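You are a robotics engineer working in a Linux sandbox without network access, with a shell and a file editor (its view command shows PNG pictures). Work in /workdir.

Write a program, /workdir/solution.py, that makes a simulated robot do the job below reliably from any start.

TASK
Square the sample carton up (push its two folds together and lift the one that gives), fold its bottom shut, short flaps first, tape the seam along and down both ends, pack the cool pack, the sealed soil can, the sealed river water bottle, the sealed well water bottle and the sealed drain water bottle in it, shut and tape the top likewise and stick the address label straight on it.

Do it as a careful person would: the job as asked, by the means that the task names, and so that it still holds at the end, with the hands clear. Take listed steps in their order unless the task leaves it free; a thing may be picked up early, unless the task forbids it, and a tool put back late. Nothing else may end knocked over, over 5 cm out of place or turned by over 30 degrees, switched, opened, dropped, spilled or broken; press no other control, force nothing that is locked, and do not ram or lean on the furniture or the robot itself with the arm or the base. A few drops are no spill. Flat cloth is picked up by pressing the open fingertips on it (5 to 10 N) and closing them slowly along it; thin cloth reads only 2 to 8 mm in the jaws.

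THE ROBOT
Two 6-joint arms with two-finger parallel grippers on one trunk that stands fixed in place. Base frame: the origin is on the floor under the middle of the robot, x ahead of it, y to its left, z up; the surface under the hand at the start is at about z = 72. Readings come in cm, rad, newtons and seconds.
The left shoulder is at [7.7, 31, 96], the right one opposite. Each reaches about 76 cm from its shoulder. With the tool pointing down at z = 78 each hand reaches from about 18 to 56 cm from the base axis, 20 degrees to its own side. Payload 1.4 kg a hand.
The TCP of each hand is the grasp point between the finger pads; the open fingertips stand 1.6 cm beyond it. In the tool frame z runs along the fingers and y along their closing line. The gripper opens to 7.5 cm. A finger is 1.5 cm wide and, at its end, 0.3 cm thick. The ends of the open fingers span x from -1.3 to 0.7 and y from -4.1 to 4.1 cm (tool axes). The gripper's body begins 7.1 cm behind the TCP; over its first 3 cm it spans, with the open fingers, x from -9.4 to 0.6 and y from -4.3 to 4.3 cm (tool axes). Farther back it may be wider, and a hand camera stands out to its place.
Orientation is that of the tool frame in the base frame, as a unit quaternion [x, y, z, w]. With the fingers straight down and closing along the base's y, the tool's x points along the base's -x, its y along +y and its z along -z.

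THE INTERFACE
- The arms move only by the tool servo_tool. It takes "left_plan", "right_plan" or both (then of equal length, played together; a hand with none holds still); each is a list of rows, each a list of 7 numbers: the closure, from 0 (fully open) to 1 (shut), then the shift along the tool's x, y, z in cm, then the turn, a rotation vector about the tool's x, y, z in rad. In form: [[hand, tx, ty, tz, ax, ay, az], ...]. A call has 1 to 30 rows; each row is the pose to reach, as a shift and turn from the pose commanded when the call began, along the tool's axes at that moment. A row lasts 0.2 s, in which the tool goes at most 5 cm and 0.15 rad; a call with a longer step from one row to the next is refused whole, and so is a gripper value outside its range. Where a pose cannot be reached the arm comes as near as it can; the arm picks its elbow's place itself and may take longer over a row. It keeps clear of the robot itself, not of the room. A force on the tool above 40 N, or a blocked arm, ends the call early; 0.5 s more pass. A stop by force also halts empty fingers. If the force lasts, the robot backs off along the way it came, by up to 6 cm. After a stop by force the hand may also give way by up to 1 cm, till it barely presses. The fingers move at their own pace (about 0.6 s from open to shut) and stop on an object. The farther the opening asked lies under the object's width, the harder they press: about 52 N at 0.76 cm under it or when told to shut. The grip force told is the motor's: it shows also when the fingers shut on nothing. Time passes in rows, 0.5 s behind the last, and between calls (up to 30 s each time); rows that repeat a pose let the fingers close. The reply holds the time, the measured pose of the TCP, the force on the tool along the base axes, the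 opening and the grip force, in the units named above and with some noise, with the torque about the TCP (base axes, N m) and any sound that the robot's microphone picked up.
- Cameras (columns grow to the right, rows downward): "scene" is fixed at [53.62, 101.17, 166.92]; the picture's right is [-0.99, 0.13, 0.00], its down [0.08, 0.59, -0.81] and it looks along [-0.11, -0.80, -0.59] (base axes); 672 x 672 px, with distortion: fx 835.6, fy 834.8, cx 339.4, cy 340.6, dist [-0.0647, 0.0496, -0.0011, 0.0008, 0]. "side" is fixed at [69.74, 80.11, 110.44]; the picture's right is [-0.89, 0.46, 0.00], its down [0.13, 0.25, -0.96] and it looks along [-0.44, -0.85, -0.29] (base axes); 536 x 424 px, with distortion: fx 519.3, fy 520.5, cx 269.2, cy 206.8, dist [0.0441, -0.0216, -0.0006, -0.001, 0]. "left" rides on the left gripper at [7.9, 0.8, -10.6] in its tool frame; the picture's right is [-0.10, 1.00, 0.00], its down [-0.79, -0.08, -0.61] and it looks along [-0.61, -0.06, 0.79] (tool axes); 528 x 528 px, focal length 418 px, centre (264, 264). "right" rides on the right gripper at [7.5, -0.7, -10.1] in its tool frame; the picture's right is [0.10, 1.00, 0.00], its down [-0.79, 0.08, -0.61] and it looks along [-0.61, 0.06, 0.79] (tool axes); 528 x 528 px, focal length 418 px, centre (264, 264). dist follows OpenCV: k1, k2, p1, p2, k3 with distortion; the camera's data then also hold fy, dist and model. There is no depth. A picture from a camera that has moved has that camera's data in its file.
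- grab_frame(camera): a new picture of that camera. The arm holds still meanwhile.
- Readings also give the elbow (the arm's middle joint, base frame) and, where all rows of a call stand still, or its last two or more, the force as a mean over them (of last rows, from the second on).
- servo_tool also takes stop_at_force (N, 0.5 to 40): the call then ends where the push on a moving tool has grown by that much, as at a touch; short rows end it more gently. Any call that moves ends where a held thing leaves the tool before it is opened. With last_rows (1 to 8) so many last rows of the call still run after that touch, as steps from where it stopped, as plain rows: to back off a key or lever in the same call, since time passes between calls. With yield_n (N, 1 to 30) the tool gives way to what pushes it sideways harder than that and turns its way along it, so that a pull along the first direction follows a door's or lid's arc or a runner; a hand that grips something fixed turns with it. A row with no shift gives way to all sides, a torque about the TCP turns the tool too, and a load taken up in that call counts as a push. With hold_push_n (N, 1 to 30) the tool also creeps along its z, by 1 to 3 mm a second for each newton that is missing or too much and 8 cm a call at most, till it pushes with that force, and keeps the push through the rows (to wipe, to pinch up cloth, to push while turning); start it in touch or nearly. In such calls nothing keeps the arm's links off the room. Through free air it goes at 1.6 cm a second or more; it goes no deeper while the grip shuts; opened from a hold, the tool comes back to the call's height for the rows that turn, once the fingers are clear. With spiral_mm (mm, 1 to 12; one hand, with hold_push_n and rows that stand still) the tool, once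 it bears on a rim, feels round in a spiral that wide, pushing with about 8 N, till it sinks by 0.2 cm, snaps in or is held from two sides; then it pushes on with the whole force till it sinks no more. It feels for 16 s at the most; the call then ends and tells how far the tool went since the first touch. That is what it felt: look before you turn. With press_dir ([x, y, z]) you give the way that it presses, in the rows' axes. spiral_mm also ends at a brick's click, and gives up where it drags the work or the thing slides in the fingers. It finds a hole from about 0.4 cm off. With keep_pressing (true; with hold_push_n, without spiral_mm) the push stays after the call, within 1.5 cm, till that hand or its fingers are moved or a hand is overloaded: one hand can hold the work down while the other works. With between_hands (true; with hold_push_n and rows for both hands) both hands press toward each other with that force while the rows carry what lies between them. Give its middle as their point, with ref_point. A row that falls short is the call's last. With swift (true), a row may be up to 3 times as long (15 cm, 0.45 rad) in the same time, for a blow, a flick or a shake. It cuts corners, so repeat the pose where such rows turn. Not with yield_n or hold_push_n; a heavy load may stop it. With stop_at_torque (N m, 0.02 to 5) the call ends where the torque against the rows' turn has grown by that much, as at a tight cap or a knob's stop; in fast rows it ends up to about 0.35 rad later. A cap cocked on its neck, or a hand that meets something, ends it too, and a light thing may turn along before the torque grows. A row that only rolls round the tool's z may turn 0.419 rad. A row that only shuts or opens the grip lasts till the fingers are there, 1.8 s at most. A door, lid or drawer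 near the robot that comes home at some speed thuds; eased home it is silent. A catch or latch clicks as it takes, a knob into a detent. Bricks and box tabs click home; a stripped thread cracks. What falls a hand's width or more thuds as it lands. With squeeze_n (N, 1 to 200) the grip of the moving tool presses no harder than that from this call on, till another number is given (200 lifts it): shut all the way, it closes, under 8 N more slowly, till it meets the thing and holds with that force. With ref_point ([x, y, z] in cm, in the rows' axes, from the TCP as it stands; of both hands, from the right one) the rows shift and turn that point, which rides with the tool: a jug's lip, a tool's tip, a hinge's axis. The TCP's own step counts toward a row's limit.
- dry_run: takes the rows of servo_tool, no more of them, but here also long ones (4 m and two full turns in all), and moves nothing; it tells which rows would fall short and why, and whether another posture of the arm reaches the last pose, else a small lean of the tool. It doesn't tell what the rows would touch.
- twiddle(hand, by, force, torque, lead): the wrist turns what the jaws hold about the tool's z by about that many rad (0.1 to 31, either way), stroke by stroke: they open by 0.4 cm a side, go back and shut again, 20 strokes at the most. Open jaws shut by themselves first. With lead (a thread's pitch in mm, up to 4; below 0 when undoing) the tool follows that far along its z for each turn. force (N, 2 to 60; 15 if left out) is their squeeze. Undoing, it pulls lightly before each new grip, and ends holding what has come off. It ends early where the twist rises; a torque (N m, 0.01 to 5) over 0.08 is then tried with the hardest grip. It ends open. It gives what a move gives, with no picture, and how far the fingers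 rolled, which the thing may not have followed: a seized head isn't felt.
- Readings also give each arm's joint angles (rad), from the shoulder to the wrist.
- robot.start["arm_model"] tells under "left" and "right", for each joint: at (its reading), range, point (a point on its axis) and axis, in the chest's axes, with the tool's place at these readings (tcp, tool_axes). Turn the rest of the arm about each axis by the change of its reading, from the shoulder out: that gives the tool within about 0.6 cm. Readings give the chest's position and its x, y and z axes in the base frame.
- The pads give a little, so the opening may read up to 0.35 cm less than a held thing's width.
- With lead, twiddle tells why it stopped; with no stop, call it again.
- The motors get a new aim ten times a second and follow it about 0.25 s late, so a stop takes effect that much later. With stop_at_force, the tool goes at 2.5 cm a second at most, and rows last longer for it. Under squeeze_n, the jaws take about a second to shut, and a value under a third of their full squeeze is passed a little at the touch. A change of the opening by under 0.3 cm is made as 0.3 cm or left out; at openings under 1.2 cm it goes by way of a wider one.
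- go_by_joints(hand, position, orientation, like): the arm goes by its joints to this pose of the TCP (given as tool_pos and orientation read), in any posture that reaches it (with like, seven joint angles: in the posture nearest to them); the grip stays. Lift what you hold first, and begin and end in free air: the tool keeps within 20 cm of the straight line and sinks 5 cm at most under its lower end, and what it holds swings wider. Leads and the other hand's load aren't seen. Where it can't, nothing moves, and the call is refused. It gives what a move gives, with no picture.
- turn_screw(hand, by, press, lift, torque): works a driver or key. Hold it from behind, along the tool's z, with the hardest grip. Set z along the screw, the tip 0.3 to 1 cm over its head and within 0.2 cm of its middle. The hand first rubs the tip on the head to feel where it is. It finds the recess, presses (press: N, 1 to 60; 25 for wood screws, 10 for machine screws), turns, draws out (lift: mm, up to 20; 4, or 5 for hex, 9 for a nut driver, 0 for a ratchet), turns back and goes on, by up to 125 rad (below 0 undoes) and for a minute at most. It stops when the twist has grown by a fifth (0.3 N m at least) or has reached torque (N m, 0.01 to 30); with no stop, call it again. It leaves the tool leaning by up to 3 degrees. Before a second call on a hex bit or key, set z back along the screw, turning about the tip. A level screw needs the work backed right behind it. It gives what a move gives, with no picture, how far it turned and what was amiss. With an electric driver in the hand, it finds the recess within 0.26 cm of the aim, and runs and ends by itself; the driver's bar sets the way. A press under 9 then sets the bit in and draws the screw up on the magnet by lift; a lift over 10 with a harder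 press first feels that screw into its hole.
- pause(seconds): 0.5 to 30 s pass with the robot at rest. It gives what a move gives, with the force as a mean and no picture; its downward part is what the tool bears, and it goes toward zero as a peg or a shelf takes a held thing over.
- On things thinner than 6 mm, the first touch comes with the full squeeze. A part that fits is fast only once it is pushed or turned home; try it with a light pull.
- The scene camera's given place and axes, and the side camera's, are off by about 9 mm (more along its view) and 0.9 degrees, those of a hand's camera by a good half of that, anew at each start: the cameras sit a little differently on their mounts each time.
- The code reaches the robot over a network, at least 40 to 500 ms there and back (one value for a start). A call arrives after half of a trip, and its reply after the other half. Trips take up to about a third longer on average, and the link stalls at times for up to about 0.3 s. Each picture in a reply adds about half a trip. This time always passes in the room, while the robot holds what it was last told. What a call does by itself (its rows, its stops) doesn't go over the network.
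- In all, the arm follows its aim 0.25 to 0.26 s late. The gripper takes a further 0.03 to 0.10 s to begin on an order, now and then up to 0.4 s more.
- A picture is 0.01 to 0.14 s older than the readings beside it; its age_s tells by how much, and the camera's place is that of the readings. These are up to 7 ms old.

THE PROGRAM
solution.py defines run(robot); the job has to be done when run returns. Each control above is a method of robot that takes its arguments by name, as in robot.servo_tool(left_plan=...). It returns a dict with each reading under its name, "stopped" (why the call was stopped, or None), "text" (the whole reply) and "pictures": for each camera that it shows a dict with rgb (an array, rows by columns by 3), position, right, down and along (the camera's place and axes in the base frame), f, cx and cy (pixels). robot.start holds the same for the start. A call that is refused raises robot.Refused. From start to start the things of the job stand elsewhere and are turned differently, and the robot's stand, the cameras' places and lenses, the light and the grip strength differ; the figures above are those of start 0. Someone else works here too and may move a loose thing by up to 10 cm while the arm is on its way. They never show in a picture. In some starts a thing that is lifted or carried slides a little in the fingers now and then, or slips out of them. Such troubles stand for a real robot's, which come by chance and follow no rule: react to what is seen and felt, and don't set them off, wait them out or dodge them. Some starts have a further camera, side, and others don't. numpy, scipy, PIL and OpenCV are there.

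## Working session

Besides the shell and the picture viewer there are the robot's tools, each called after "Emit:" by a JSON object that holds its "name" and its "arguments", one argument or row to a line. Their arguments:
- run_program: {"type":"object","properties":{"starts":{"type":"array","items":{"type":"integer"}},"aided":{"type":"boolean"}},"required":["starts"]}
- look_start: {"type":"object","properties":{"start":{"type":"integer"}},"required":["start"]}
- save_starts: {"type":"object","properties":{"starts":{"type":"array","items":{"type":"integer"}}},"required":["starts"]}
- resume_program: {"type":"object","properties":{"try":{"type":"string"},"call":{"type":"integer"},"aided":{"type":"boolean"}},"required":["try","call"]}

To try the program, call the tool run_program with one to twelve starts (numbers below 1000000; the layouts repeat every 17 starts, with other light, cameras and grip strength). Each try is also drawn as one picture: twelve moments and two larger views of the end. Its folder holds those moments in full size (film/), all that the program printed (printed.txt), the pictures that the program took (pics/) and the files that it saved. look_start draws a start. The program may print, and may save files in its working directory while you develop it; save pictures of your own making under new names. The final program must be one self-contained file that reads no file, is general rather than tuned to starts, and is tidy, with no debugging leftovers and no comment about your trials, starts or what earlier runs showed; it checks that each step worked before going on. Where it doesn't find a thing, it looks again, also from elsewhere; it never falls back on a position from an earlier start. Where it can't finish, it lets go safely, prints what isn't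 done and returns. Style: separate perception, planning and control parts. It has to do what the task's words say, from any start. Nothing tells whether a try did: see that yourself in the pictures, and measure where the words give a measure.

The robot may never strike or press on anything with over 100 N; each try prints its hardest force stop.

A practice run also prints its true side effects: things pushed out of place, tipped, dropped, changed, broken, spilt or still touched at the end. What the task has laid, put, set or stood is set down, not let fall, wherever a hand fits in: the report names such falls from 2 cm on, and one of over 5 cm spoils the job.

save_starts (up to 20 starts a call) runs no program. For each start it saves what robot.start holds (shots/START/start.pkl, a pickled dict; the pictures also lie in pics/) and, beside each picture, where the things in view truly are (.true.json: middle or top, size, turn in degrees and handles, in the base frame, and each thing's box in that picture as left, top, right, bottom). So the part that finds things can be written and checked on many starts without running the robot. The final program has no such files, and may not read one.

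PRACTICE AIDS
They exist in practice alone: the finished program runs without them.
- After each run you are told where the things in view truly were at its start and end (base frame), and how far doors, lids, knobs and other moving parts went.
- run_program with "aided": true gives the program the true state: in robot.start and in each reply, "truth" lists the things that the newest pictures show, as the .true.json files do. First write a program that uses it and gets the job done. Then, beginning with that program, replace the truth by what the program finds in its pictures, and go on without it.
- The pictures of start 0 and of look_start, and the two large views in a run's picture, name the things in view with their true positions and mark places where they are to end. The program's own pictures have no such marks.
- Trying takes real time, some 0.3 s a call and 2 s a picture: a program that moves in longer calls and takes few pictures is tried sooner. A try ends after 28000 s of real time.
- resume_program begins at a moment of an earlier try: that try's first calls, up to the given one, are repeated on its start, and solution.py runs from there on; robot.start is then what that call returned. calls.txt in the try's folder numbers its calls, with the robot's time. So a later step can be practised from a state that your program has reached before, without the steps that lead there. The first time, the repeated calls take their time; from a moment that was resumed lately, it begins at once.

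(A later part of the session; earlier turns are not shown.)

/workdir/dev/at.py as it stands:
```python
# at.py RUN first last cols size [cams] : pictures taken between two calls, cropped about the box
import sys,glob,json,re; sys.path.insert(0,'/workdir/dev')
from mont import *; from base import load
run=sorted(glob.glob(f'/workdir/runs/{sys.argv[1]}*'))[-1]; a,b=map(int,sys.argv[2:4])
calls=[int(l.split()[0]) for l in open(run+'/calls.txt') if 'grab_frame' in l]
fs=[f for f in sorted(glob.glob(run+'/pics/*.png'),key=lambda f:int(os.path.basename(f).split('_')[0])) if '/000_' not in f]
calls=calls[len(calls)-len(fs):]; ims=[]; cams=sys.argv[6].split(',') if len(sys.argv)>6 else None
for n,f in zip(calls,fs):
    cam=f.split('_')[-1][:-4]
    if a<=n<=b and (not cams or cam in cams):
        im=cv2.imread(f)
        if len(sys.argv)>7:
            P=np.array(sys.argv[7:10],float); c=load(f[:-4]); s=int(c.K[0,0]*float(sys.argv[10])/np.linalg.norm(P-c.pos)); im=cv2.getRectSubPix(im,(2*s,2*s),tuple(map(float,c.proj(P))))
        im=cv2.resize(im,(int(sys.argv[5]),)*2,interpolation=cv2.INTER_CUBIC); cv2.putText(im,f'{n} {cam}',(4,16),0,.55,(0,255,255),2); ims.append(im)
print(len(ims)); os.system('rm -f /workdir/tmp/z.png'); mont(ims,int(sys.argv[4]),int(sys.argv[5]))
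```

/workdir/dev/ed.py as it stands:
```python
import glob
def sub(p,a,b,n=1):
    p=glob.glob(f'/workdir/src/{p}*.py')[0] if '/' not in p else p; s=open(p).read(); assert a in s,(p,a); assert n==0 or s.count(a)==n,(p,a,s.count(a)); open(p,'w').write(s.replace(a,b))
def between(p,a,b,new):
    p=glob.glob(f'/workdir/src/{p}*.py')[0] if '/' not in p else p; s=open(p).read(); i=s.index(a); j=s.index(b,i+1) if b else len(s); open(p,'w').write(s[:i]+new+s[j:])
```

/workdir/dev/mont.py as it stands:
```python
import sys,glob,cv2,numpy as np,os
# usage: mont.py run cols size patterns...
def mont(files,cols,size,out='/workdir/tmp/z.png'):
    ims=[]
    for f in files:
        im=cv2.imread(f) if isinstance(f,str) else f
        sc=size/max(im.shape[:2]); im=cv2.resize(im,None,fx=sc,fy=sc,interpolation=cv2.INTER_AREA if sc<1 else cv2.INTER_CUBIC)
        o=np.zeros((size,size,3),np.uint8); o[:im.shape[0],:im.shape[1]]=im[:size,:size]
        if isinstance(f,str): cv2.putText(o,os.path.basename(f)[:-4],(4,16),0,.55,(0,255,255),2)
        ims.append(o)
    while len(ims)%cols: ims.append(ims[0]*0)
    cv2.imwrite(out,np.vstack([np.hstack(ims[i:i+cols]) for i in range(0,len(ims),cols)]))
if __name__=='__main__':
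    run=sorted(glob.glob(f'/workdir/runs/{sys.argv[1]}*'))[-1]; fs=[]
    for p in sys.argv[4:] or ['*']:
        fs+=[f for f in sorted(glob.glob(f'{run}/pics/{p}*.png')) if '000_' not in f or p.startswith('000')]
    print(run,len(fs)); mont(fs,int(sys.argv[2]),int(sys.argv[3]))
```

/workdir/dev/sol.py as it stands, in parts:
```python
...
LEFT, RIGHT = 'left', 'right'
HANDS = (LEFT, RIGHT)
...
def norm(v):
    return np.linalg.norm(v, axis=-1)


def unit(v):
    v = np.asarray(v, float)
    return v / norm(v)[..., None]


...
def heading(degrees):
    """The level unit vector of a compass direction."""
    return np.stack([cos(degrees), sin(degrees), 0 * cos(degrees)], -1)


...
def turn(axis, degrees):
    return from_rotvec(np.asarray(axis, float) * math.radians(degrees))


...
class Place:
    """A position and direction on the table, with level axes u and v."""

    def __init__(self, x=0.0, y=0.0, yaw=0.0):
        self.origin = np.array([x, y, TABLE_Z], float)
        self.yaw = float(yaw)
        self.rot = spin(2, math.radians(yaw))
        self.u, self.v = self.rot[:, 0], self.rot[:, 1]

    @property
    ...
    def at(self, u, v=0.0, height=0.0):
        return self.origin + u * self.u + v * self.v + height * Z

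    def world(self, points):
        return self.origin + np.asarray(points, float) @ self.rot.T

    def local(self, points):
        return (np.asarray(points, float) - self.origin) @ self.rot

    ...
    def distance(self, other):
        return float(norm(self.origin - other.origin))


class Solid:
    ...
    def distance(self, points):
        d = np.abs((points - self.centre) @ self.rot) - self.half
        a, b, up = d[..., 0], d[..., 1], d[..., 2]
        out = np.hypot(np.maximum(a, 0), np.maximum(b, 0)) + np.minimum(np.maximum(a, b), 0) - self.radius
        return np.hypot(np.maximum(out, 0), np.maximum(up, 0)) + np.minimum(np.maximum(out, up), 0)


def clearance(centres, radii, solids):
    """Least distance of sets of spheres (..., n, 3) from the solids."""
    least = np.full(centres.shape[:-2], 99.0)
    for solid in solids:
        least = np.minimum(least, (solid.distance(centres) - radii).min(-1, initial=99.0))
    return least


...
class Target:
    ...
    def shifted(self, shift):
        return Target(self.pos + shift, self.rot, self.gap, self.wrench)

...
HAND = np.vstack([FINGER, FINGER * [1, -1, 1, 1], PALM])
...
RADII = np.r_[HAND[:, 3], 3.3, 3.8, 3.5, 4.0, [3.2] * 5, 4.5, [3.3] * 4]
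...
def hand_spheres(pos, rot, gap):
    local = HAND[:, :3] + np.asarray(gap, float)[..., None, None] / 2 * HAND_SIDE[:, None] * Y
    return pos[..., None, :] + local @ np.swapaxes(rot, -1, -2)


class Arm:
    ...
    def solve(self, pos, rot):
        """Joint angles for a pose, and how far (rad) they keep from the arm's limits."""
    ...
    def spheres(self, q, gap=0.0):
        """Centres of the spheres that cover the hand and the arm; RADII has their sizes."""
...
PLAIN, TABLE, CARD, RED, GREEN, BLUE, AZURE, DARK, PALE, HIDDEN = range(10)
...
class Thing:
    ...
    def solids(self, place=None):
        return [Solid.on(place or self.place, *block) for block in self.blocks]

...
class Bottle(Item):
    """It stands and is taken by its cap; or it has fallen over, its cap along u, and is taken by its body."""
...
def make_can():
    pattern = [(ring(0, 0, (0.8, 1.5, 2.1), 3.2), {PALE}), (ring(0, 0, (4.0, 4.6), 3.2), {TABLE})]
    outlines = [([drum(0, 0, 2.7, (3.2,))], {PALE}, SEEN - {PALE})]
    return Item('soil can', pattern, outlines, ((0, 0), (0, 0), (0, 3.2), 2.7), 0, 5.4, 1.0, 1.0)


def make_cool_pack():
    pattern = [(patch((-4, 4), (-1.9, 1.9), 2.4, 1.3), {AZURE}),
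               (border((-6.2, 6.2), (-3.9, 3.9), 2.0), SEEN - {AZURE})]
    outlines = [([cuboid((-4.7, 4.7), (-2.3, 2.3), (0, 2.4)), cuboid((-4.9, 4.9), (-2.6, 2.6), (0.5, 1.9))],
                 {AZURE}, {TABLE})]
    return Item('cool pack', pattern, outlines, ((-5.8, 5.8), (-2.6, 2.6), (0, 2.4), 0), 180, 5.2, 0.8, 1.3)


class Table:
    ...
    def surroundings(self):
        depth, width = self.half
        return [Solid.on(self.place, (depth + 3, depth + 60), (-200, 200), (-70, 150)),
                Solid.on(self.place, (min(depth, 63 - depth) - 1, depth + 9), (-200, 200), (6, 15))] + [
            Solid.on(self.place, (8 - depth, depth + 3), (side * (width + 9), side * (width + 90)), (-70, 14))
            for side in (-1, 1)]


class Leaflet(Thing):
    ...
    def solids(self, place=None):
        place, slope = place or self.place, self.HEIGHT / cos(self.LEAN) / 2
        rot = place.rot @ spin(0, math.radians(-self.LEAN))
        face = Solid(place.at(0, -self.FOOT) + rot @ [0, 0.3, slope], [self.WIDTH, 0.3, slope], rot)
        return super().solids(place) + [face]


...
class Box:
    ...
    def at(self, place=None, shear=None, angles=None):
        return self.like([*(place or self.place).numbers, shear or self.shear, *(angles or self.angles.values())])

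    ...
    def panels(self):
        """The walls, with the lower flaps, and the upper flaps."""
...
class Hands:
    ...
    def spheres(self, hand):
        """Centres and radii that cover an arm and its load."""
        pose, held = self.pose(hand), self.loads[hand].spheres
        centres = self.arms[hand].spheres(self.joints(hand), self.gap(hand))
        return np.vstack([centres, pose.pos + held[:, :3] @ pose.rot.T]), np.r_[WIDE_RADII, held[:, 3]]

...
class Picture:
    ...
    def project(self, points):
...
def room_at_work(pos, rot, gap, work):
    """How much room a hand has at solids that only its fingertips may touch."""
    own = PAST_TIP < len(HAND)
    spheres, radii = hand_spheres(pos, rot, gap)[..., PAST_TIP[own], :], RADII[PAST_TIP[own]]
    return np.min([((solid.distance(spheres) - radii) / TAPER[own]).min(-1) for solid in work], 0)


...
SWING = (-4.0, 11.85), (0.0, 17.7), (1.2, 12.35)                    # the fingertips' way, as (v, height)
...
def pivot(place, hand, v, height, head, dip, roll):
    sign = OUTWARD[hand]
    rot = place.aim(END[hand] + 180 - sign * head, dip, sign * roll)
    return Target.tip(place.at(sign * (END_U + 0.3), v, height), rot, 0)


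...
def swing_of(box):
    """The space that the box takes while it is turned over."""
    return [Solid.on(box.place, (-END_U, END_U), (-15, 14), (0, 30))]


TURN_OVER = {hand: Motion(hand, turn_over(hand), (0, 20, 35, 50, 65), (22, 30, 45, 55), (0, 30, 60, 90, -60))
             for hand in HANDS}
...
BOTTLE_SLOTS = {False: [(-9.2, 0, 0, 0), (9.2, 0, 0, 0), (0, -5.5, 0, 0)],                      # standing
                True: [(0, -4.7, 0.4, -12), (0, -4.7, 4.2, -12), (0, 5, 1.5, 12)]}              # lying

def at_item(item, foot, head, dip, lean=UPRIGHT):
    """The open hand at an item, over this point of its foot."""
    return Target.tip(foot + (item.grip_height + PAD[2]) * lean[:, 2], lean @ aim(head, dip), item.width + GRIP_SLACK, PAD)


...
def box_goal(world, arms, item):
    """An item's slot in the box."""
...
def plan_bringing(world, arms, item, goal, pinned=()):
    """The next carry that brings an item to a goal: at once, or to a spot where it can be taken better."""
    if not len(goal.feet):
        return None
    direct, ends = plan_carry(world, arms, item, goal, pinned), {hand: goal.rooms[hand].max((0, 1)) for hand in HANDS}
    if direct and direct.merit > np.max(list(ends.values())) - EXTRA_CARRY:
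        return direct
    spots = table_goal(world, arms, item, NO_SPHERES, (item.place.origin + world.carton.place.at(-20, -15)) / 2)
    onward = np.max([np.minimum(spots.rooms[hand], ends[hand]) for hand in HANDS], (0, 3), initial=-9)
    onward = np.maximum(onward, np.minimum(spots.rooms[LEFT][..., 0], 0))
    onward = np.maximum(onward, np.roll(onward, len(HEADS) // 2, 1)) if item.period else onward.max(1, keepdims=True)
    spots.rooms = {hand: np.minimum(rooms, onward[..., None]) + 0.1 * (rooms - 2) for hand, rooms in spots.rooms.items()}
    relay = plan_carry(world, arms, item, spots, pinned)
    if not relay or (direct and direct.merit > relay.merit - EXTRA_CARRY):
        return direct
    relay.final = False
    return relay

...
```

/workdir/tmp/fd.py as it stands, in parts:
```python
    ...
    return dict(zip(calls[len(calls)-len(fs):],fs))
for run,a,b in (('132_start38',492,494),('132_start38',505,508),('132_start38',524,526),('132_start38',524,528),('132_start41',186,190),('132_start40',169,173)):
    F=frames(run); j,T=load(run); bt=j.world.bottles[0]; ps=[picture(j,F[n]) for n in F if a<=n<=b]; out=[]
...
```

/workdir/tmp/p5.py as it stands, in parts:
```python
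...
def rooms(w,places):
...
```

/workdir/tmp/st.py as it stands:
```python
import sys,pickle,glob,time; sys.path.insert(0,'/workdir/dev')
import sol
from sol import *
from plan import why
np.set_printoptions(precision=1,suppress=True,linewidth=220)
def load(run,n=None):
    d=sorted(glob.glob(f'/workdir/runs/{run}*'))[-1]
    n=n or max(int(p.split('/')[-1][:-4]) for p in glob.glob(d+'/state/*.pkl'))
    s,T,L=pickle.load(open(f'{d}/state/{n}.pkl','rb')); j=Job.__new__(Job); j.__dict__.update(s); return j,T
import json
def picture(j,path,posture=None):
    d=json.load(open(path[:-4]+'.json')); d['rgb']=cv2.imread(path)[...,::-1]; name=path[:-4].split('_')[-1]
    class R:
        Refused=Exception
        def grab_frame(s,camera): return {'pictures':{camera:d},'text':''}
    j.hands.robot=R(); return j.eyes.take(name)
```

```bash
cd /workdir; dev/summ 135; grep -v "^#[^|]*e-\?0\.[0-5],-\?0\.[0-5],-\?0\.[0-5] a[0-3] g[0-9.]* $" runs/135_start38/log.txt | cut -c1-150 | head -50
```

```text
--- 135_start38: 8@1043 end@1043 
Trying again: the river water bottle is not in the fingers
Trying again: stopped in row 7 (right hand): the held thing left the tool; the commanded pose is now the measured one
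Setback while trying to pack the samples: no way to move the river water bottle
Setback while trying to pack the samples: no way to move the river water bottle
Trying again: stopped in row 5 (right hand): the held thing left the tool; the commanded pose is now the measured one
Setback while trying to pack the samples: no way to move the river water bottle
Setback while trying to pack the samples: no way to move the river water bottle
== checkpoint 1043 8 pack the samples FAILED cpu=90 t=2069
resume (np.float64(0.04388621651498477), '/workdir/runs/132_start38/state/584.pkl', 584)
carry river water bottle right 31 0.0 320 [42.  2. 72.] 340 1.2 False
#592 descend:791 R 67,-16,78 e0.3,0.0,0.7 a1 g4.8 
Trying again: the river water bottle is not in the fingers
#596 regain:2614 R 67,-16,83 e-0.2,-0.2,-1.5 a1 g4.8 
#598 look_at:2393 R 60,-20,96 e-0.3,-0.2,-0.9 a1 g7.5 
   find river water bottle [  66.6  -18.5 -133.1] err [ -0.6   1.3 -89.1] [0.89, 0.75]
carry river water bottle right 48 0.0 47 [44.  6. 72.] 0 -0.1 False
#608 take_item:2578 R 67,-18,82 e-0.3,-0.0,-0.9 a1 g3.7 
#609 set_item:2585 R 46,6,83 e-0.2,-0.1,-0.6 a1 g3.7 
#610 set_item:2585 R 44,6,82 e-0.2,-0.2,-0.6 a1 g3.7 
#614 set_item:2592 R 44,6,73 e0.2,0.3,0.8 a1 g3.7 
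carry river water bottle left 90 0.0 0 [30.  2. 72.] 60 0.3 False
#625 take_item:2578 L 44,6,82 e-0.2,0.2,-0.6 a1 g3.7 
#628 set_item:2592 L 30,2,72 e-0.2,-0.1,0.6 a0 g3.7 
carry river water bottle right 90 0.0 60 [28. -2. 72.] 60 0.3 False
carry river water bottle right 90 0.0 60 [28. -2. 72.] 60 0.3 False
carry river water bottle right 90 0.0 60 [28. -2. 72.] 60 0.3 False
#665 take_item:2578 R 28,-2,82 e-0.2,0.0,-0.1 a1 g0.0 STOP stopped in row 7 (right hand): the held thing left the tool; the commanded pose is now the
Trying again: stopped in row 7 (right hand): the held thing left the tool; the commanded pose is now the measured one
#670 anchor right [-0.  -0.  -0.2] None 
   find river water bottle [  27.6    1.7 -112.9] err [ -0.8   0.6 -88.9] [0.76, 0.68]
carry river water bottle right 90 0.0 67 [30.  0. 72.] 40 0.3 False
carry river water bottle right 90 0.0 40 [28.  0. 72.] 60 0.3 False
Setback while trying to pack the samples: no way to move the river water bottle
#701 let_go:3373 L 37,51,111 e-0.0,-0.0,0.0 a0 g5.8 | R 28,-0,82 e-0.2,0.1,-0.3 a1 g5.7 
   box  [ 43.9 -18.1 -60.6  92.8   0.8  -1.3   3.9   3.4] err [-0.6  0.9  1.4  0.5  0.2 -0.2  4.   2.3] (np.float64(0.9576719576719577), 2)
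carry river water bottle right 90 0.0 60 [28. -2. 72.] 60 0.3 False
carry river water bottle right 90 0.0 60 [32.  2. 72.] 20 0.3 False
carry river water bottle right 90 0.0 20 [30.  0. 72.] 40 0.3 False
carry river water bottle right 90 0.0 40 [28. -2. 72.] 60 0.3 False
carry river water bottle right 90 0.0 60 [32.  2. 72.] 20 0.3 False
carry river water bottle right 90 0.0 20 [30.  0. 72.] 40 0.3 False
carry river water bottle right 90 0.0 40 [28. -2. 72.] 60 0.3 False
carry river water bottle right 90 0.0 60 [32.  2. 72.] 20 0.3 False
#811 set_item:2592 R 32,2,72 e0.1,-0.1,0.8 a1 g3.7 
Setback while trying to pack the samples: no way to move the river water bottle
#816 let_go:3373 L 37,51,111 e-0.1,0.1,0.6 a1 g7.3 | R 32,2,82 e0.1,-0.3,-0.3 a1 g5.8 
#819 withdraw:2358 L 37,51,111 e-0.1,0.1,0.6 a1 g7.3 
   box  [ 43.9 -18.  -60.3  91.8   3.8   2.5   0.7   3. ] err [-0.6  0.9  1.7 -0.5  3.2  3.6  0.8  1.9] (np.float64(0.9445843828715366), 2)
carry river water bottle right 90 0.0 20 [30.  0. 72.] 40 0.3 False
#834 set_item:2592 R 30,-0,72 e-0.3,0.2,0.6 a1 g3.7 
carry river water bottle right 90 0.0 40 [28. -2. 72.] 60 0.3 False
carry river water bottle right 90 0.0 60 [32.  2. 72.] 20 0.3 False
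#858 take_item:2578 R 27,-2,82 e-0.1,-0.0,-2.2 a1 g0.0 STOP stopped in row 5 (right hand): the held thing left the tool; the commanded pose is now the
Trying again: stopped in row 5 (right hand): the held thing left the tool; the commanded pose is now the measured one
#863 anchor right [0.1 0.1 0.2] None 
   find river water bottle [  26.9   -1.6 -120.6] err [ -0.7   0.5 -88.6] [0.83, 0.74]
carry river water bottle right 90 0.0 59 [28. -2. 72.] 60 0.3 False
carry river water bottle right 90 0.0 60 [32.  2. 72.] 20 0.3 False
```

```bash
cd /workdir/tmp; ../dev/show room_at_work; cat > ly.py <<'EOF'
from st import *
import sol
j,T=load('135_start38'); w=j.world; b=w.items[0]; print(b.name,b.lying,w.carton.numbers)
for slot in [(0,-4.7,.4,-12),(0,-4.7,.4,-20),(0,-4.4,1.2,-12),(0,-4.4,1.2,-20),(2,-4.7,.4,-15),(-2,-4.7,.4,-15),(0,5.2,1.2,12),(0,5.2,1.2,20),(4.5,-4.5,.4,-15),(-4.5,-4.5,.4,-15)]:
    sol.BOTTLE_SLOTS[True][0]=slot; g=box_goal(w,j.arms,b); print(slot,{h:g.rooms[h][0][:,:5].round(1).tolist() for h in HANDS})
    t=at_item(b,g.feet[0],g.heads[0],90,g.lean); c=hand_spheres(t.pos,t.rot,b.width+1.2)
    W=w.carton.panels()+[s for o in w.packed for s in o.solids()]; D=np.array([s.distance(c)-HAND[:,3] for s in W]); print('     ',[(int(i),HAND[D[i].argmin(),:3].round(0).tolist(),round(float(D[i].min()),1)) for i in np.flatnonzero(D.min(1)<0)])
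EOF
python3 ly.py
```

```text
# e_planning.py
def room_at_work(pos, rot, gap, work):
    """How much room a hand has at solids that only its fingertips may touch."""
    own = PAST_TIP < len(HAND)
    spheres, radii = hand_spheres(pos, rot, gap)[..., PAST_TIP[own], :], RADII[PAST_TIP[own]]
    return np.min([((solid.distance(spheres) - radii) / TAPER[own]).min(-1) for solid in work], 0)
river water bottle True [ 43.9 -17.9 -60.3  91.9   3.2   1.2   0.1   2.8]
(0, -4.7, 0.4, -12) {'left': [[-24.0, -32.4, -40.2, -15.4, -8.5], [-19.0, -19.7, -20.6, -18.5, -22.4]], 'right': [[-5.3, -5.1, -4.7, -5.4, -5.4], [-5.3, -5.1, -4.7, -5.4, -5.4]]}
      [(6, [-8.0, -2.0, -6.0], -0.8), (7, [-1.0, -2.0, -7.0], -1.0), (9, [-0.0, 0.0, 0.0], -1.2), (10, [-1.0, 1.0, -3.0], -2.1)]
(0, -4.7, 0.4, -20) {'left': [[-25.2, -33.5, -41.2, -16.6, -9.6], [-17.9, -19.2, -20.6, -17.0, -23.7]], 'right': [[-5.0, -5.3, -4.1, -5.0, -5.2], [-5.0, -5.2, -4.0, -5.0, -5.2]]}
      [(9, [-0.0, 0.0, 0.0], -1.4), (10, [-1.0, 1.0, -3.0], -2.8)]
(0, -4.4, 1.2, -12) {'left': [[-24.2, -32.5, -40.3, -15.6, -8.7], [-18.8, -19.6, -20.5, -18.4, -22.6]], 'right': [[-7.4, -7.5, -6.8, -7.4, -7.5], [-7.4, -7.4, -6.7, -7.4, -7.5]]}
      [(6, [-4.0, -1.0, -5.0], -0.4), (7, [-1.0, -2.0, -7.0], -0.7), (9, [0.0, 0.0, 1.0], -0.9), (10, [-0.0, 0.0, -1.0], -2.5)]
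(0, -4.4, 1.2, -20) {'left': [[-25.4, -33.7, -41.3, -16.8, -9.8], [-17.8, -19.0, -20.5, -17.1, -23.9]], 'right': [[-6.1, -5.9, -5.5, -6.2, -6.2], [-6.1, -5.9, -5.5, -6.2, -6.2]]}
      [(9, [0.0, 0.0, 1.0], -1.0), (10, [-0.0, 0.0, -1.0], -2.1)]
(2, -4.7, 0.4, -15) {'left': [[-28.4, -36.7, -44.5, -19.8, -12.8], [-18.7, -19.6, -20.7, -19.9, -26.8]], 'right': [[-2.9, -2.7, -2.7, -4.0, -4.7], [-4.6, -4.5, -5.1, -4.5, -5.2]]}
      [(0, [-8.0, 2.0, -5.0], -0.2), (1, [-8.0, 0.0, -10.0], -0.6), (6, [-1.0, -1.0, -5.0], -0.3), (7, [-1.0, -2.0, -7.0], -0.5), (9, [-0.0, 0.0, 0.0], -1.2), (10, [-1.0, 1.0, -3.0], -1.5)]
(-2, -4.7, 0.4, -15) {'left': [[-20.5, -28.8, -36.6, -11.9, -5.2], [-18.4, -19.4, -20.5, -17.8, -18.9]], 'right': [[-4.4, -4.5, -5.1, -4.5, -5.2], [-2.7, -2.7, -2.9, -3.8, -4.7]]}
      [(5, [8.0, 0.0, -12.0], -0.6), (6, [-1.0, -1.0, -5.0], -0.3), (7, [-1.0, -2.0, -7.0], -0.5), (9, [-0.0, 0.0, 0.0], -1.3), (10, [-1.0, 1.0, -3.0], -2.4)]
(0, 5.2, 1.2, 12) {'left': [[-23.8, -32.2, -40.3, -15.2, -8.3], [-18.3, -17.4, -16.7, -19.3, -22.2]], 'right': [[-7.4, -7.1, -6.5, -7.4, -7.5], [-7.4, -7.0, -6.4, -7.4, -7.5]]}
      [(2, [-4.0, 1.0, -5.0], -1.2), (3, [-1.0, 2.0, -7.0], -1.5), (9, [0.0, -0.0, 1.0], -1.2), (10, [-0.0, -0.0, -1.0], -2.5)]
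(0, 5.2, 1.2, 20) {'left': [[-22.8, -31.5, -39.7, -14.0, -7.1], [-19.1, -17.7, -16.4, -20.6, -21.9]], 'right': [[-6.1, -5.9, -5.5, -6.2, -6.2], [-6.1, -5.9, -5.5, -6.2, -6.2]]}
      [(2, [-4.0, 1.0, -5.0], -0.1), (3, [-1.0, 2.0, -7.0], -0.1), (9, [0.0, -0.0, 1.0], -1.6), (10, [-0.0, -0.0, -1.0], -2.1)]
(4.5, -4.5, 0.4, -15) {'left': [[-33.3, -41.7, -49.5, -24.8, -17.8], [-18.8, -19.7, -20.8, -24.8, -31.8]], 'right': [[-1.6, -2.3, -1.4, -1.1, -0.7], [-2.8, -3.9, -3.5, -2.1, -1.3]]}
      [(0, [-8.0, 3.0, -8.0], -1.4), (1, [-8.0, -3.0, -8.0], -1.5), (6, [-1.0, -1.0, -5.0], -0.1), (7, [-1.0, -2.0, -7.0], -0.3), (9, [-0.0, 0.0, 0.0], -1.4)]
(-4.5, -4.5, 0.4, -15) {'left': [[-15.6, -23.9, -31.7, -7.1, -1.2], [-18.2, -19.1, -20.2, -17.6, -17.2]], 'right': [[-2.8, -3.9, -3.5, -2.1, -1.2], [-0.8, -2.1, -1.4, -1.1, -2.3]]}
      [(5, [8.0, 0.0, -12.0], -1.0), (6, [-8.0, -2.0, -6.0], -0.1), (7, [-1.0, -2.0, -7.0], -0.3), (9, [-0.0, 0.0, 0.0], -1.5), (10, [-3.0, 1.0, -3.0], -2.2)]
```

```bash
cd /workdir/tmp; cat > ly.py <<'EOF'
from st import *
j,T=load('135_start38'); w=j.world; b=w.items[0]; box=w.carton.at(shear=90,angles=[0]*4); pl=box.place
pack,can=make_cool_pack(),make_can(); up=[Bottle('a',RED),Bottle('b',RED)]
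for t,(u,v,h) in zip((pack,can,*up),((0,.8,0),(0,.4,2.4),(-9.2,0,0),(9.2,0,0))): t.place=Place(*pl.at(u,v)[:2],pl.yaw); t.place.origin[2]+=.72+h
W=box.panels()+[s for o in (pack,can,*up) for s in o.solids()]; res=[]
for u,v,h,lean,yaw in itertools.product((3.5,4.5,5.5,6.5),(-5.2,-4.6,-4.0),(1.0,1.8),(-6,-12,-18,-24),(-20,-10,0,10,20)):
    L=turn(pl.u,lean); foot=pl.at(u,v,.72+h)
    ends=foot+1.95*Z+np.outer((-1.9,1.9),heading(pl.yaw+yaw)); own=clearance(ends,1.95,W)
    if own<-0.3: continue
    for flip,dip in itertools.product((0,180),(72,80,90,100,110)):
        t=at_item(b,foot,pl.yaw+yaw+flip,dip,L); r=room_at_work(t.pos+np.outer((0,4,8),Z),np.array([t.rot]*3),b.width+1.2,W).min()+1
        res.append((round(float(r),1),round(float(own),1),u,v,h,lean,yaw,flip,dip))
for h in (1.0,1.8): print(*sorted([r for r in res if r[4]==h])[::-1][:8],sep='\n')
print([r for r in sorted(res)[::-1] if r[6]==0][:6])
EOF
python3 ly.py
```

```text
(0.6, 0.3, 5.5, -4.0, 1.0, -18, 0, 180, 72)
(0.5, 0.4, 6.5, -4.6, 1.0, -18, 10, 180, 80)
(0.4, 0.2, 6.5, -4.6, 1.0, -18, 20, 180, 72)
(0.4, 0.2, 5.5, -4.0, 1.0, -12, 10, 180, 72)
(0.4, -0.0, 4.5, -4.0, 1.0, -12, -10, 180, 72)
(0.4, -0.1, 6.5, -4.0, 1.0, -18, 10, 180, 80)
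(0.3, -0.0, 5.5, -4.0, 1.0, -18, -10, 180, 80)
(0.3, -0.0, 4.5, -4.0, 1.0, -18, -10, 180, 72)
(1.1, 0.5, 5.5, -4.0, 1.8, -24, 0, 180, 72)
(1.1, -0.1, 6.5, -4.0, 1.8, -18, 10, 180, 80)
(0.8, 0.7, 5.5, -4.6, 1.8, -18, 10, 180, 72)
(0.8, -0.0, 4.5, -4.0, 1.8, -12, -20, 180, 80)
(0.8, -0.0, 4.5, -4.0, 1.8, -18, -20, 180, 80)
(0.7, -0.1, 6.5, -4.0, 1.8, -24, 10, 180, 80)
(0.6, 1.0, 5.5, -4.6, 1.8, -24, 0, 180, 72)
(0.6, 0.5, 6.5, -5.2, 1.8, -24, 10, 180, 80)
[(1.1, 0.5, 5.5, -4.0, 1.8, -24, 0, 180, 72), (0.6, 1.0, 5.5, -4.6, 1.8, -24, 0, 180, 72), (0.6, 0.5, 5.5, -4.0, 1.8, -18, 0, 180, 72), (0.6, 0.3, 5.5, -4.0, 1.0, -18, 0, 180, 72), (0.6, 0.2, 6.5, -4.0, 1.8, -12, 0, 180, 90), (0.4, 1.0, 5.5, -4.6, 1.8, -18, 0, 180, 80)]
```

```bash
cd /workdir/dev; python3 - <<'EOF'
from ed import *
sub('h_',"True: [(0, -4.7, 0.4, -12), (0, -4.7, 4.2, -12), (0, 5, 1.5, 12)]}              # lying","True: [(5.5, -4.1, 1.5, -22), (-5.5, -4.1, 1.5, -22), (5.5, 5, 1.8, 22)]}       # lying")
sub('h_',"    if not len(goal.feet):\n        return None\n","    if not any(np.any(rooms > -0.8) for rooms in goal.rooms.values()):\n        return None\n")
EOF
./build; cd ../tmp; cat > ly.py <<'EOF'
from st import *
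j,T=load('135_start38'); w=j.world; b=w.items[0]
for yaw in (-38,-45,-60):
  w.carton.place=Place(44,-18,yaw)
  for o,(v,h) in zip(w.packed,((.8,0),(.4,2.4))): o.place=Place(*w.carton.place.at(0,v)[:2],yaw); o.place.origin[2]+=.72+h
  for k in range(3):
    S=BOTTLE_SLOTS[True]; g=box_goal(w,j.arms,b); print(yaw,S[0],{h:g.rooms[h].max().round(1) for h in HANDS},end=' '); S.append(S.pop(0))
  print()
c=plan_bringing(w,j.arms,b,box_goal(w,j.arms,b)); print(c.hand,c.dip,c.shift,c.final,c.merit)
EOF
python3 ly.py; cat > bl.py <<'EOF'
from st import *
j,T=load('132_start38',357); w=j.world; box=w.carton; print(box.numbers,T['carton'],w.gun.place.numbers)
EOF
python3 bl.py; ../dev/show lay_on_side turn_over pivot; grep -n "#35[5-9]\|#360" ../runs/132_start38/log.txt | cut -c1-220; cd ..; python3 dev/at.py 132_start38 358 375 3 440 scene
```

```text
-38 (5.5, -4.1, 1.5, -22) {'left': np.float64(-9.2), 'right': np.float64(-1.2)} -38 (-5.5, -4.1, 1.5, -22) {'left': np.float64(-2.1), 'right': np.float64(-0.7)} -38 (5.5, 5, 1.8, 22) {'left': np.float64(-9.2), 'right': np.float64(-0.5)} 
-45 (5.5, -4.1, 1.5, -22) {'left': np.float64(-9.2), 'right': np.float64(-1.2)} -45 (-5.5, -4.1, 1.5, -22) {'left': np.float64(-3.4), 'right': np.float64(-0.7)} -45 (5.5, 5, 1.8, 22) {'left': np.float64(-9.2), 'right': np.float64(-0.5)} 
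-60 (5.5, -4.1, 1.5, -22) {'left': np.float64(-9.2), 'right': np.float64(-1.1)} -60 (-5.5, -4.1, 1.5, -22) {'left': np.float64(-2.3), 'right': np.float64(-1.1)} -60 (5.5, 5, 1.8, 22) {'left': np.float64(-9.2), 'right': np.float64(0.7)} 
[ 44.  -19.  -49.2  87.6  90.   90.   90.   90. ] {'name': 'sample carton', 'centre': [38.1, -25.0, 85.1], 'size': [23.0, 10.1, 0.4], 'yaw': -51.0, 'tilt': 90, 'foot_top_z': [80.1, 90.2]} [  5.2 -51.4 358.2]
# f_motions.py
def pivot(place, hand, v, height, head, dip, roll):
    sign = OUTWARD[hand]
    rot = place.aim(END[hand] + 180 - sign * head, dip, sign * roll)
    return Target.tip(place.at(sign * (END_U + 0.3), v, height), rot, 0)
# f_motions.py
def turn_over(hand):
    return lambda box, *style: [pivot(box.place, hand, *stop, *style).shifted(OUTWARD[hand] * off * box.place.u)
                                for stop, off in zip(SWING, (3, 0, 0))]
# o_turn.py
    def lay_on_side(self):
        """Lift the box between two fingertips, so that it swings from its flaps onto its far wall."""
        hands, box = self.hands, self.world.carton
        styles = {hand: self.style(TURN_OVER[hand], box, work=swing_of(box)) for hand in HANDS}
        def clamp(place, stop, off=0.0, squeeze=0.0, lift=0.0):
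            return {hand: pivot(place, hand, *stop, *styles[hand]).shifted(sign * off * place.u)
                    .pushing(lift * Z - sign * squeeze * place.u) for hand, sign in OUTWARD.items()}
        start, top, end = SWING
        self.approach(**clamp(box.place, start, off=4.5))
        self.confirm_box(*HANDS)
        hands.move(1.2, **clamp(box.place, start, off=1.5))
        hands.settle(*HANDS, within=0.3)
        hands.move(CREEP, **clamp(box.place, start))
        hands.move(ramp=0.7, **clamp(box.place, start, squeeze=self.SQUEEZE))
        for place, stop in ((box.place, top), (self.work, np.add(end, (0, 1)))):
            self.check_clamp()
            hands.move(0.5, 3, rest=3, **clamp(place, stop, squeeze=self.SQUEEZE, lift=self.CARTON_WEIGHT / 2))
        hands.move(CREEP, **clamp(self.work, np.add(end, (0, -0.3)), squeeze=self.SQUEEZE))
        hands.move(ramp=0.7, **clamp(self.work, end))
        felt = after_swing(self.work.moved(v=sum(map(hands.lag, HANDS)) @ self.work.v / 2))
        hands.move(0.8, **clamp(self.work, end, off=4.5))
        self.world.carton = felt
        seen = self.find_box(1, 2, or_else=[box])
        if not seen.lying:
            raise Setback('the carton has not swung round')
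        if seen.place.distance(felt.place) < 2:
            self.world.carton = seen.at(seen.place.toward(felt.place, 0.5))
# o_turn.py
    def turn_over(self):
        if self.world.carton.on_flaps:
            self.lay_on_side()
        if self.world.carton.lying:
            self.set_upright()
368:#355 ends:23 L 29,-1,94 e-0.1,-0.1,-0.1 a0 g7.5 
369:#357 park:2311 L 37,51,111 e-0.0,0.1,0.0 a0 g7.5 
372:#359 approach:2320 L 30,-9,84 e-0.2,0.1,0.2 a0 g0.0 
373:#360 approach:2320 R 52,-34,84 e-0.2,-0.6,9.7 a7 g0.0 STOP stopped in row 16 (right hand): the arm was blocked; the commanded pose is now the measure the right forearm leant on something, up to 35 N
5Traceback (most recent call last):
  File "/workdir/tmp/ly.py", line 9, in <module>
    c=plan_bringing(w,j.arms,b,box_goal(w,j.arms,b)); print(c.hand,c.dip,c.shift,c.final,c.merit)
                                                            ^^^^^^
AttributeError: 'NoneType' object has no attribute 'hand'
```

View /workdir/tmp/z.png

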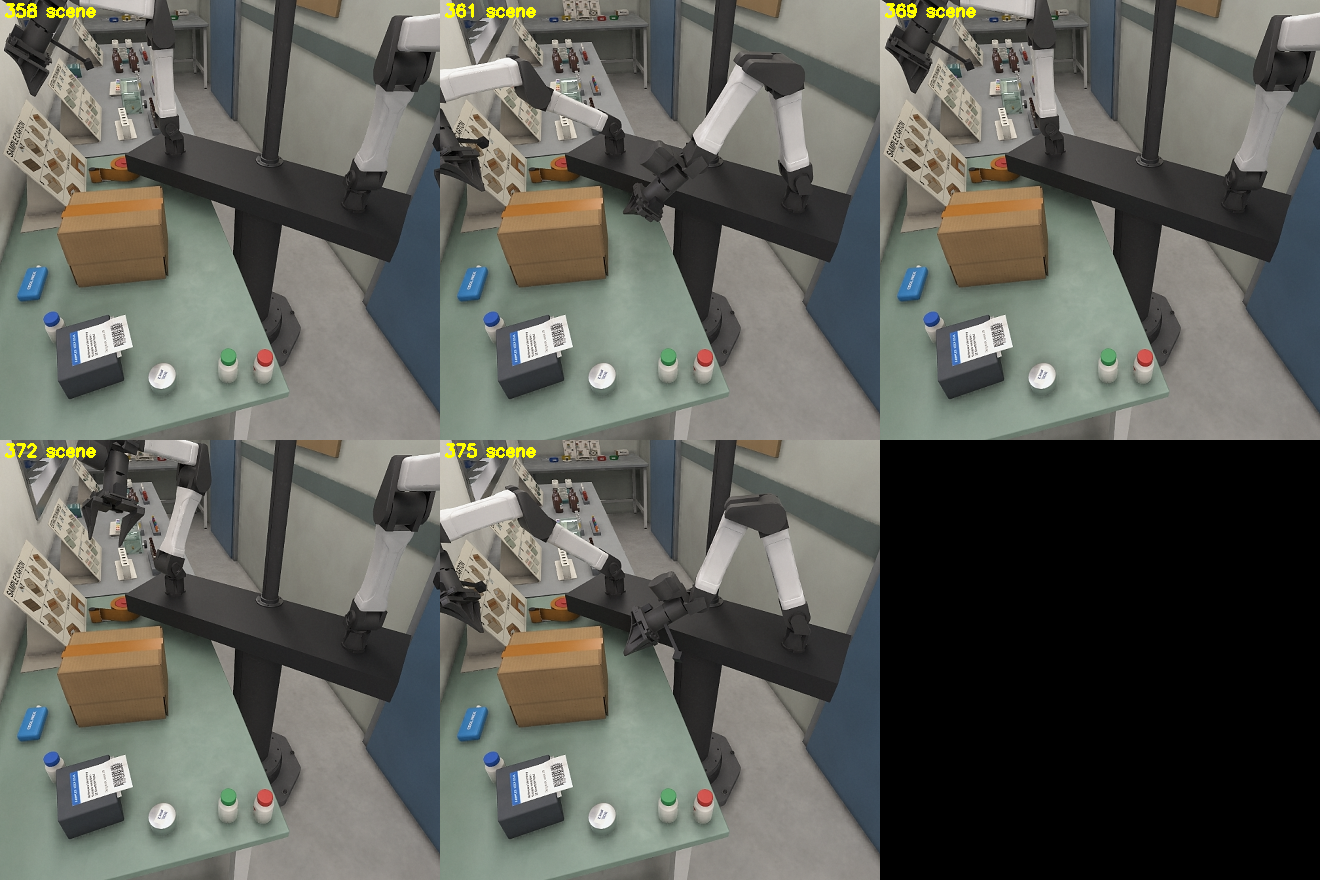

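```bash
cd /workdir/tmp; sed -n '/^36[01] /p;/^374 /p' ../runs/132_start38/calls.txt | cut -c1-200; cat > bl.py <<'EOF'
from st import *
j,T=load('132_start38',357); w=j.world; box=w.carton; print(w.table.place.numbers,w.table.half,w.leaflet.place.numbers,T['leaflet'])
style=j.style(TURN_OVER[RIGHT],box,work=swing_of(box)); print(style)
t=pivot(box.place,RIGHT,*SWING[0],*style).shifted(4.5*box.place.u); arm=j.arms[RIGHT]
for dz in (0,9.7):
    q=arm.solve(t.pos+dz*Z,t.rot)[0]; c=arm.spheres(q,0); n=len(HAND)
    print(dz,q); print(np.c_[c,w.table.place.local(c),RADII,np.array([s.distance(c)-RADII for s in w.table.surroundings()+w.leaflet.solids()[-1:]]).T][n-1:n+6])
EOF
python3 bl.py; cd ..; python3 dev/at.py 132_start38 361 375 3 560 scene 62 -48 97 30
```

```text
360 827.8 s servo_tool
361 827.9 s grab_frame
374 859.2 s servo_tool
[ 39.3 -27.5 -43.3] [32.2 55.1] [  31.3  -63.6 -132.7] {'name': 'carton leaflet', 'centre': [31.1, -64.2, 85.3], 'size': [42.0, 19.3, 26.5], 'yaw': -134.0, 'tilt': 0, 'foot_top_z': [72.0, 98.5]}
(50, 45, 60)
0 [-0.3  1.2  0.6  1.5  0.8 -0.8]
[[ 43.  -45.5  90.6  15.  -10.5  18.6   1.9  18.3  13.3  51.9  72.9   2.3]
 [ 57.2 -47.1  97.8  26.5  -2.   25.8   3.3   5.4   8.   60.   63.8   5.5]
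 [ 60.  -48.1  97.3  29.2  -0.7  25.3   3.8   2.2   6.5  60.6  62.    7.1]
 [ 56.4 -46.9 101.7  25.7  -2.3  29.7   3.5   6.   11.7  60.3  64.8   5.5]
 [ 55.1 -46.4 105.6  24.4  -2.9  33.6   4.    6.8  15.4  60.3  65.9   6.5]
 [ 50.6 -44.9 106.8  20.1  -4.9  34.8   3.2  11.9  18.9  59.6  68.9   7.8]
 [ 46.  -43.4 108.   15.8  -6.9  36.    3.2  16.2  22.   58.1  71.2  10.1]]
9.7 [-0.3  1.2  0.2  1.9  0.8 -0.8]
[[ 41.4 -45.   99.7  13.5 -11.2  27.7   1.9  19.8  18.7  52.8  74.6   8.1]
 [ 55.7 -46.6 106.8  25.   -2.6  34.8   3.3   6.9  17.1  61.6  66.6   8.3]
 [ 58.5 -47.6 106.4  27.7  -1.4  34.4   3.8   3.7  15.7  62.2  64.8   8.8]
 [ 54.8 -46.3 110.7  24.2  -3.   38.7   3.5   7.5  20.9  62.4  68.   10.9]
 [ 53.5 -45.9 114.7  23.   -3.6  42.7   4.    8.2  24.5  63.   69.5  13.7]
 [ 48.9 -44.4 114.1  18.6  -5.6  42.1   3.2  13.4  26.1  61.7  72.   14.1]
 [ 44.3 -42.8 113.4  14.2  -7.7  41.4   3.2  17.9  27.5  59.6  73.7  15.1]]
4
```

View /workdir/runs/132_start38/film.png

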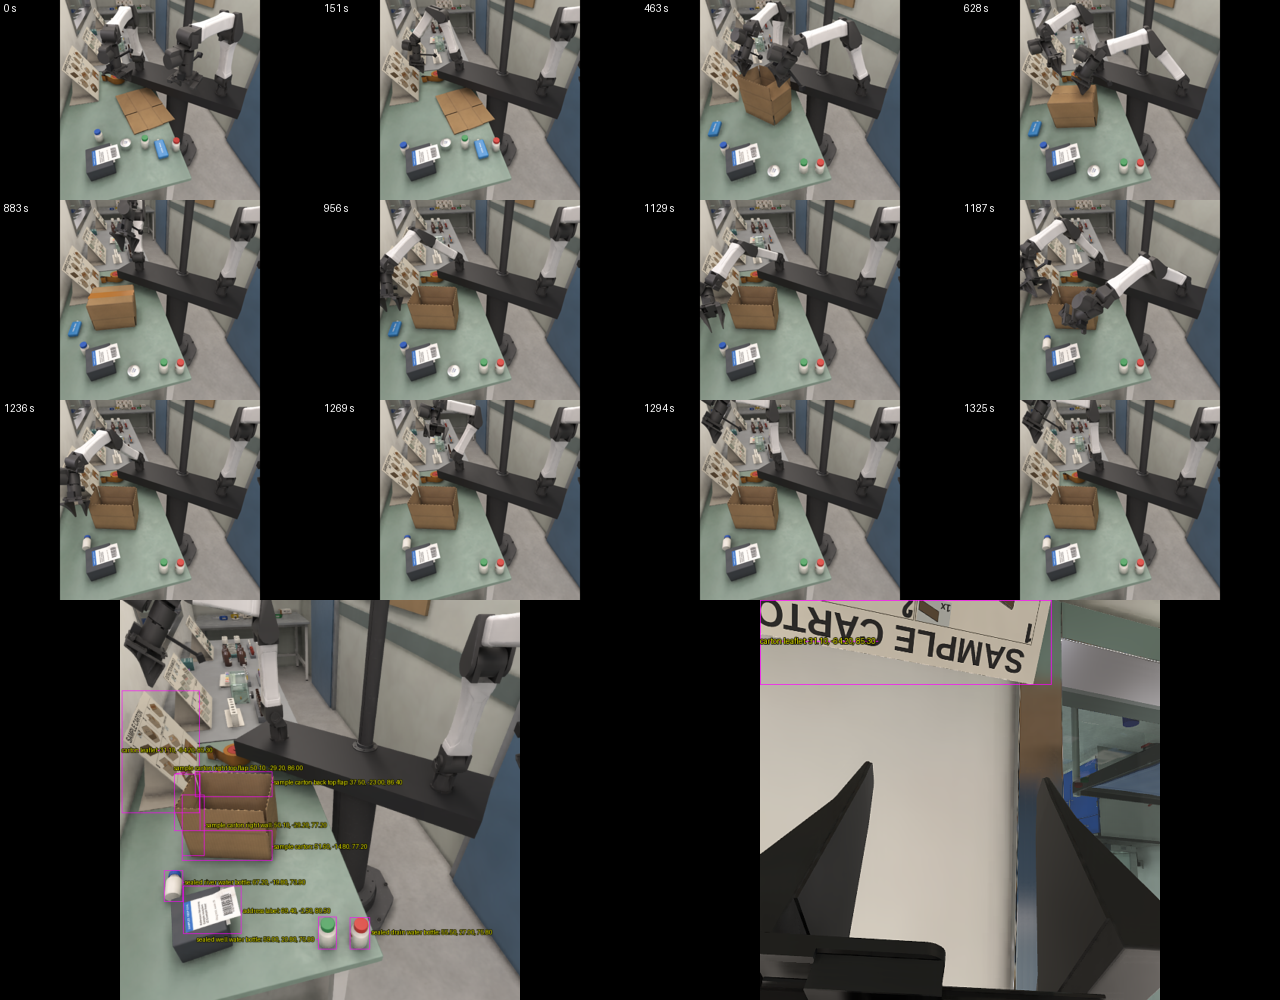

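```bash
cd /workdir/tmp; cat >> st.py <<'EOF'
import os
def frames(run):
    run=sorted(glob.glob('/workdir/runs/'+run+'*'))[-1]
    calls=[int(l.split()[0]) for l in open(run+'/calls.txt') if 'grab_frame' in l]
    fs=[f for f in sorted(glob.glob(run+'/pics/*.png'),key=lambda f:int(os.path.basename(f).split('_')[0])) if '/000_' not in f]
    return dict(zip(calls[len(calls)-len(fs):],fs))
def proj(p,P):
    px=p.project(P); return px[0] if isinstance(px,tuple) else px
EOF
cat > wl.py <<'EOF'
from st import *
ims=[]
for run in ('132_start38','132_start40','132_start41','132_start48'):
    j,T=load(run); w=j.world; F=frames(run); d=w.table.half[0]; cand=[]
    for n,f in list(F.items())[:90]:
        D=json.load(open(f[:-4]+'.json')); pos=np.array(D['position']); al=np.array(D['along'])
        P=w.table.place.world(np.array([[d,v,30] for v in range(-50,51,10)])); c=(unit(P-pos)@al>.88)&(norm(P-pos)>15)
        if c.sum()>1: cand.append((abs(unit(P[c].mean(0)-pos)@w.table.place.v)+.02*c.sum(),n))
    print(run,w.table.half,sorted(cand)[-3:])
    for _,n in sorted(cand)[-1:]+sorted(cand)[:1]:
        p=picture(j,F[n]); im=cv2.imread(F[n])
        for dd,h,col in ((3,0,(255,0,0)),(3,10,(255,0,0)),(3,20,(255,0,0)),(3,30,(0,0,255)),(3,40,(255,0,0)),(-2,30,(0,255,255))):
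            P=w.table.place.world(np.array([[d+dd,v,h] for v in range(-60,61,3)])); ok=(P-p.pos)@np.array(json.load(open(F[n][:-4]+'.json'))['along'])>8
            for x,y in proj(p,P[ok]):
                if abs(x)<2e3 and abs(y)<2e3: cv2.circle(im,(int(x),int(y)),2,col,-1)
        cv2.putText(im,f'{run[-2:]} {n}',(5,20),0,.7,(0,255,255),2); ims.append(cv2.resize(im,(400,400)))
cv2.imwrite('z.png',np.vstack([np.hstack(ims[0::2]),np.hstack(ims[1::2])]))
EOF
python3 wl.py
```

```text
132_start38 [32.2 55.1] [(np.float64(0.5746225804177724), 263), (np.float64(0.713334637986199), 387), (np.float64(0.9040910816712748), 17)]
132_start40 [32.2 55.1] [(np.float64(0.7327367945445347), 240), (np.float64(0.7327367945445347), 244), (np.float64(0.7925231012281453), 135)]
132_start41 [31.6 54.2] [(np.float64(0.878902189878747), 248), (np.float64(0.878902189878747), 256), (np.float64(0.878902189878747), 260)]
132_start48 [32.2 55.2] [(np.float64(0.7586277416049456), 332), (np.float64(0.7586277416049456), 339), (np.float64(0.8813781708578088), 130)]
```

View /workdir/tmp/z.png

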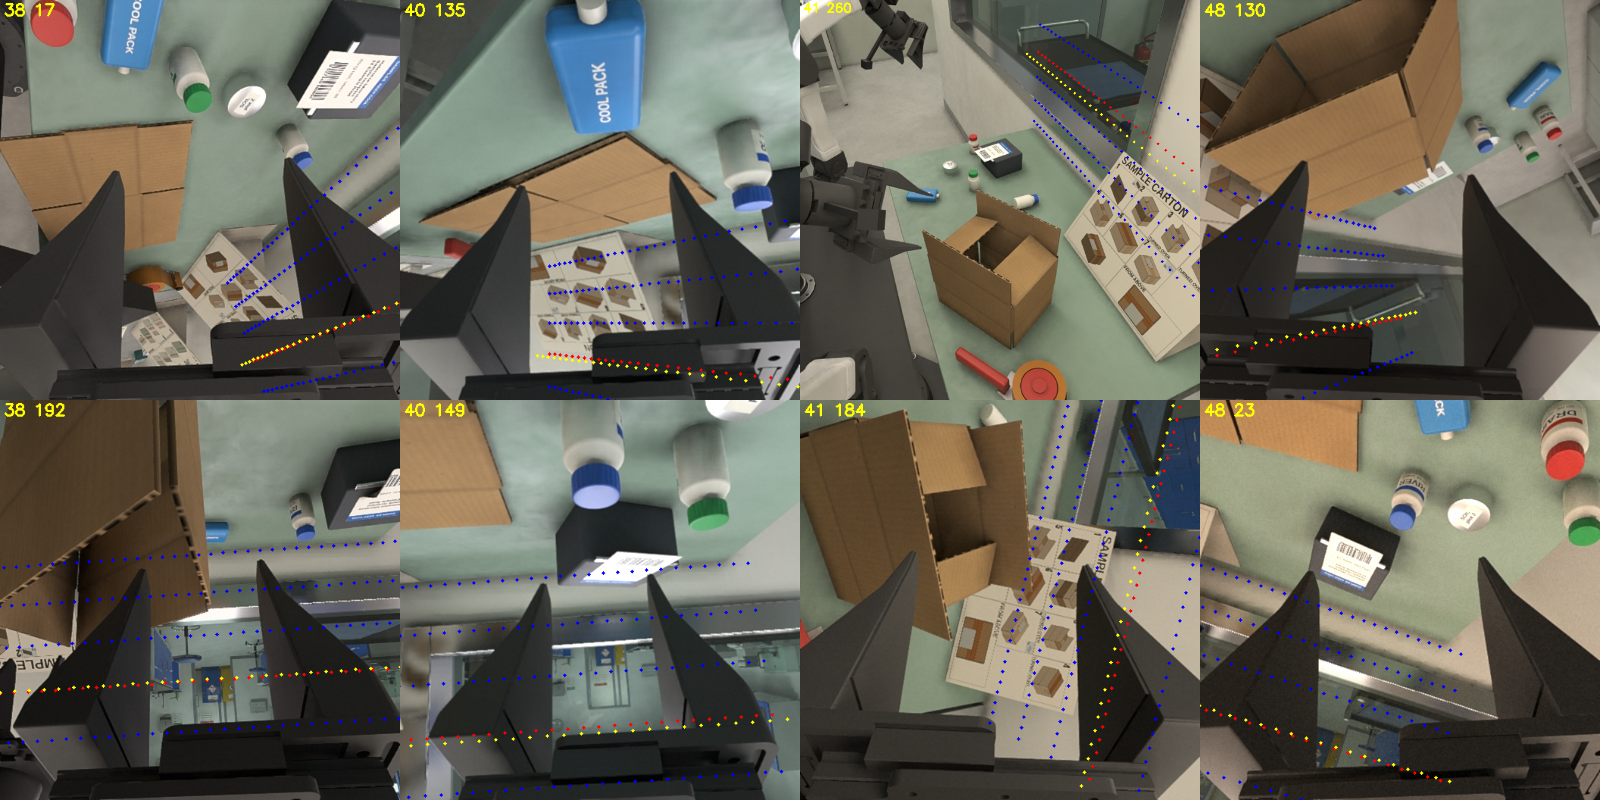

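```bash
cd /workdir/tmp; cat p6.py | head -40; sed -n 1,30p ../dev/plan.py | cut -c1-200; nproc
```

```text
from plan import *
from p5 import rooms
for a in sys.argv[1:]:
    n,push=map(float,(a+':0').split(':')[:2]); n=int(n)
    w=world_of(n); w.gun_home=w.gun.place; arm=ARMS[RIGHT]; w.leaflet.place=w.leaflet.place.moved(-1,-.3)
    try: w.gun.place=plan_gun_shift(w,arm,*staging_places(w,arm))[1][-1]
    except Exception as e: print('nogun',end=' ')
    P=w.feeder.place; w.feeder.place=P.moved(push*np.sign((P.origin-[38,-14,72])@P.u)); w.items=[]
    t0=time.time()
    try:
        F,W,zone=plan_layout(w,ARMS); L=Box(F.moved(DRIFT),TUBE_SHEAR,True); H=plan_holding(w,ARMS,W); r=plan_raising(ARMS,L,H[0],w.fixtures()); R=rooms(w,[W]); K=sorted(R,key=lambda k:R[k][0])[:3]
        w.carton=Box(W,90).upright(); w.carton.angles=dict.fromkeys(SIDES,90.); lab=plan_labelling(w,ARMS)
        print(a,'t%.0f'%(time.time()-t0),'W',W.numbers,*['%s %.1f'%(k,R[k][0]) for k in K],'| F',F.moved(8).numbers,[(m.rate(ARMS[m.hand],F,w.fixtures())[0][0],round(m.rate(ARMS[m.hand],F,w.fixtures())[1][0],1).item()) for m in (STOP_FOLD,LIFT_FOLD)],'up %.1f'%r[0],'lab %.1f'%lab[1],flush=True)
    except Setback as e: print(a,e,flush=True)
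2sed: can't read ../dev/plan.py: No such file or directory
```

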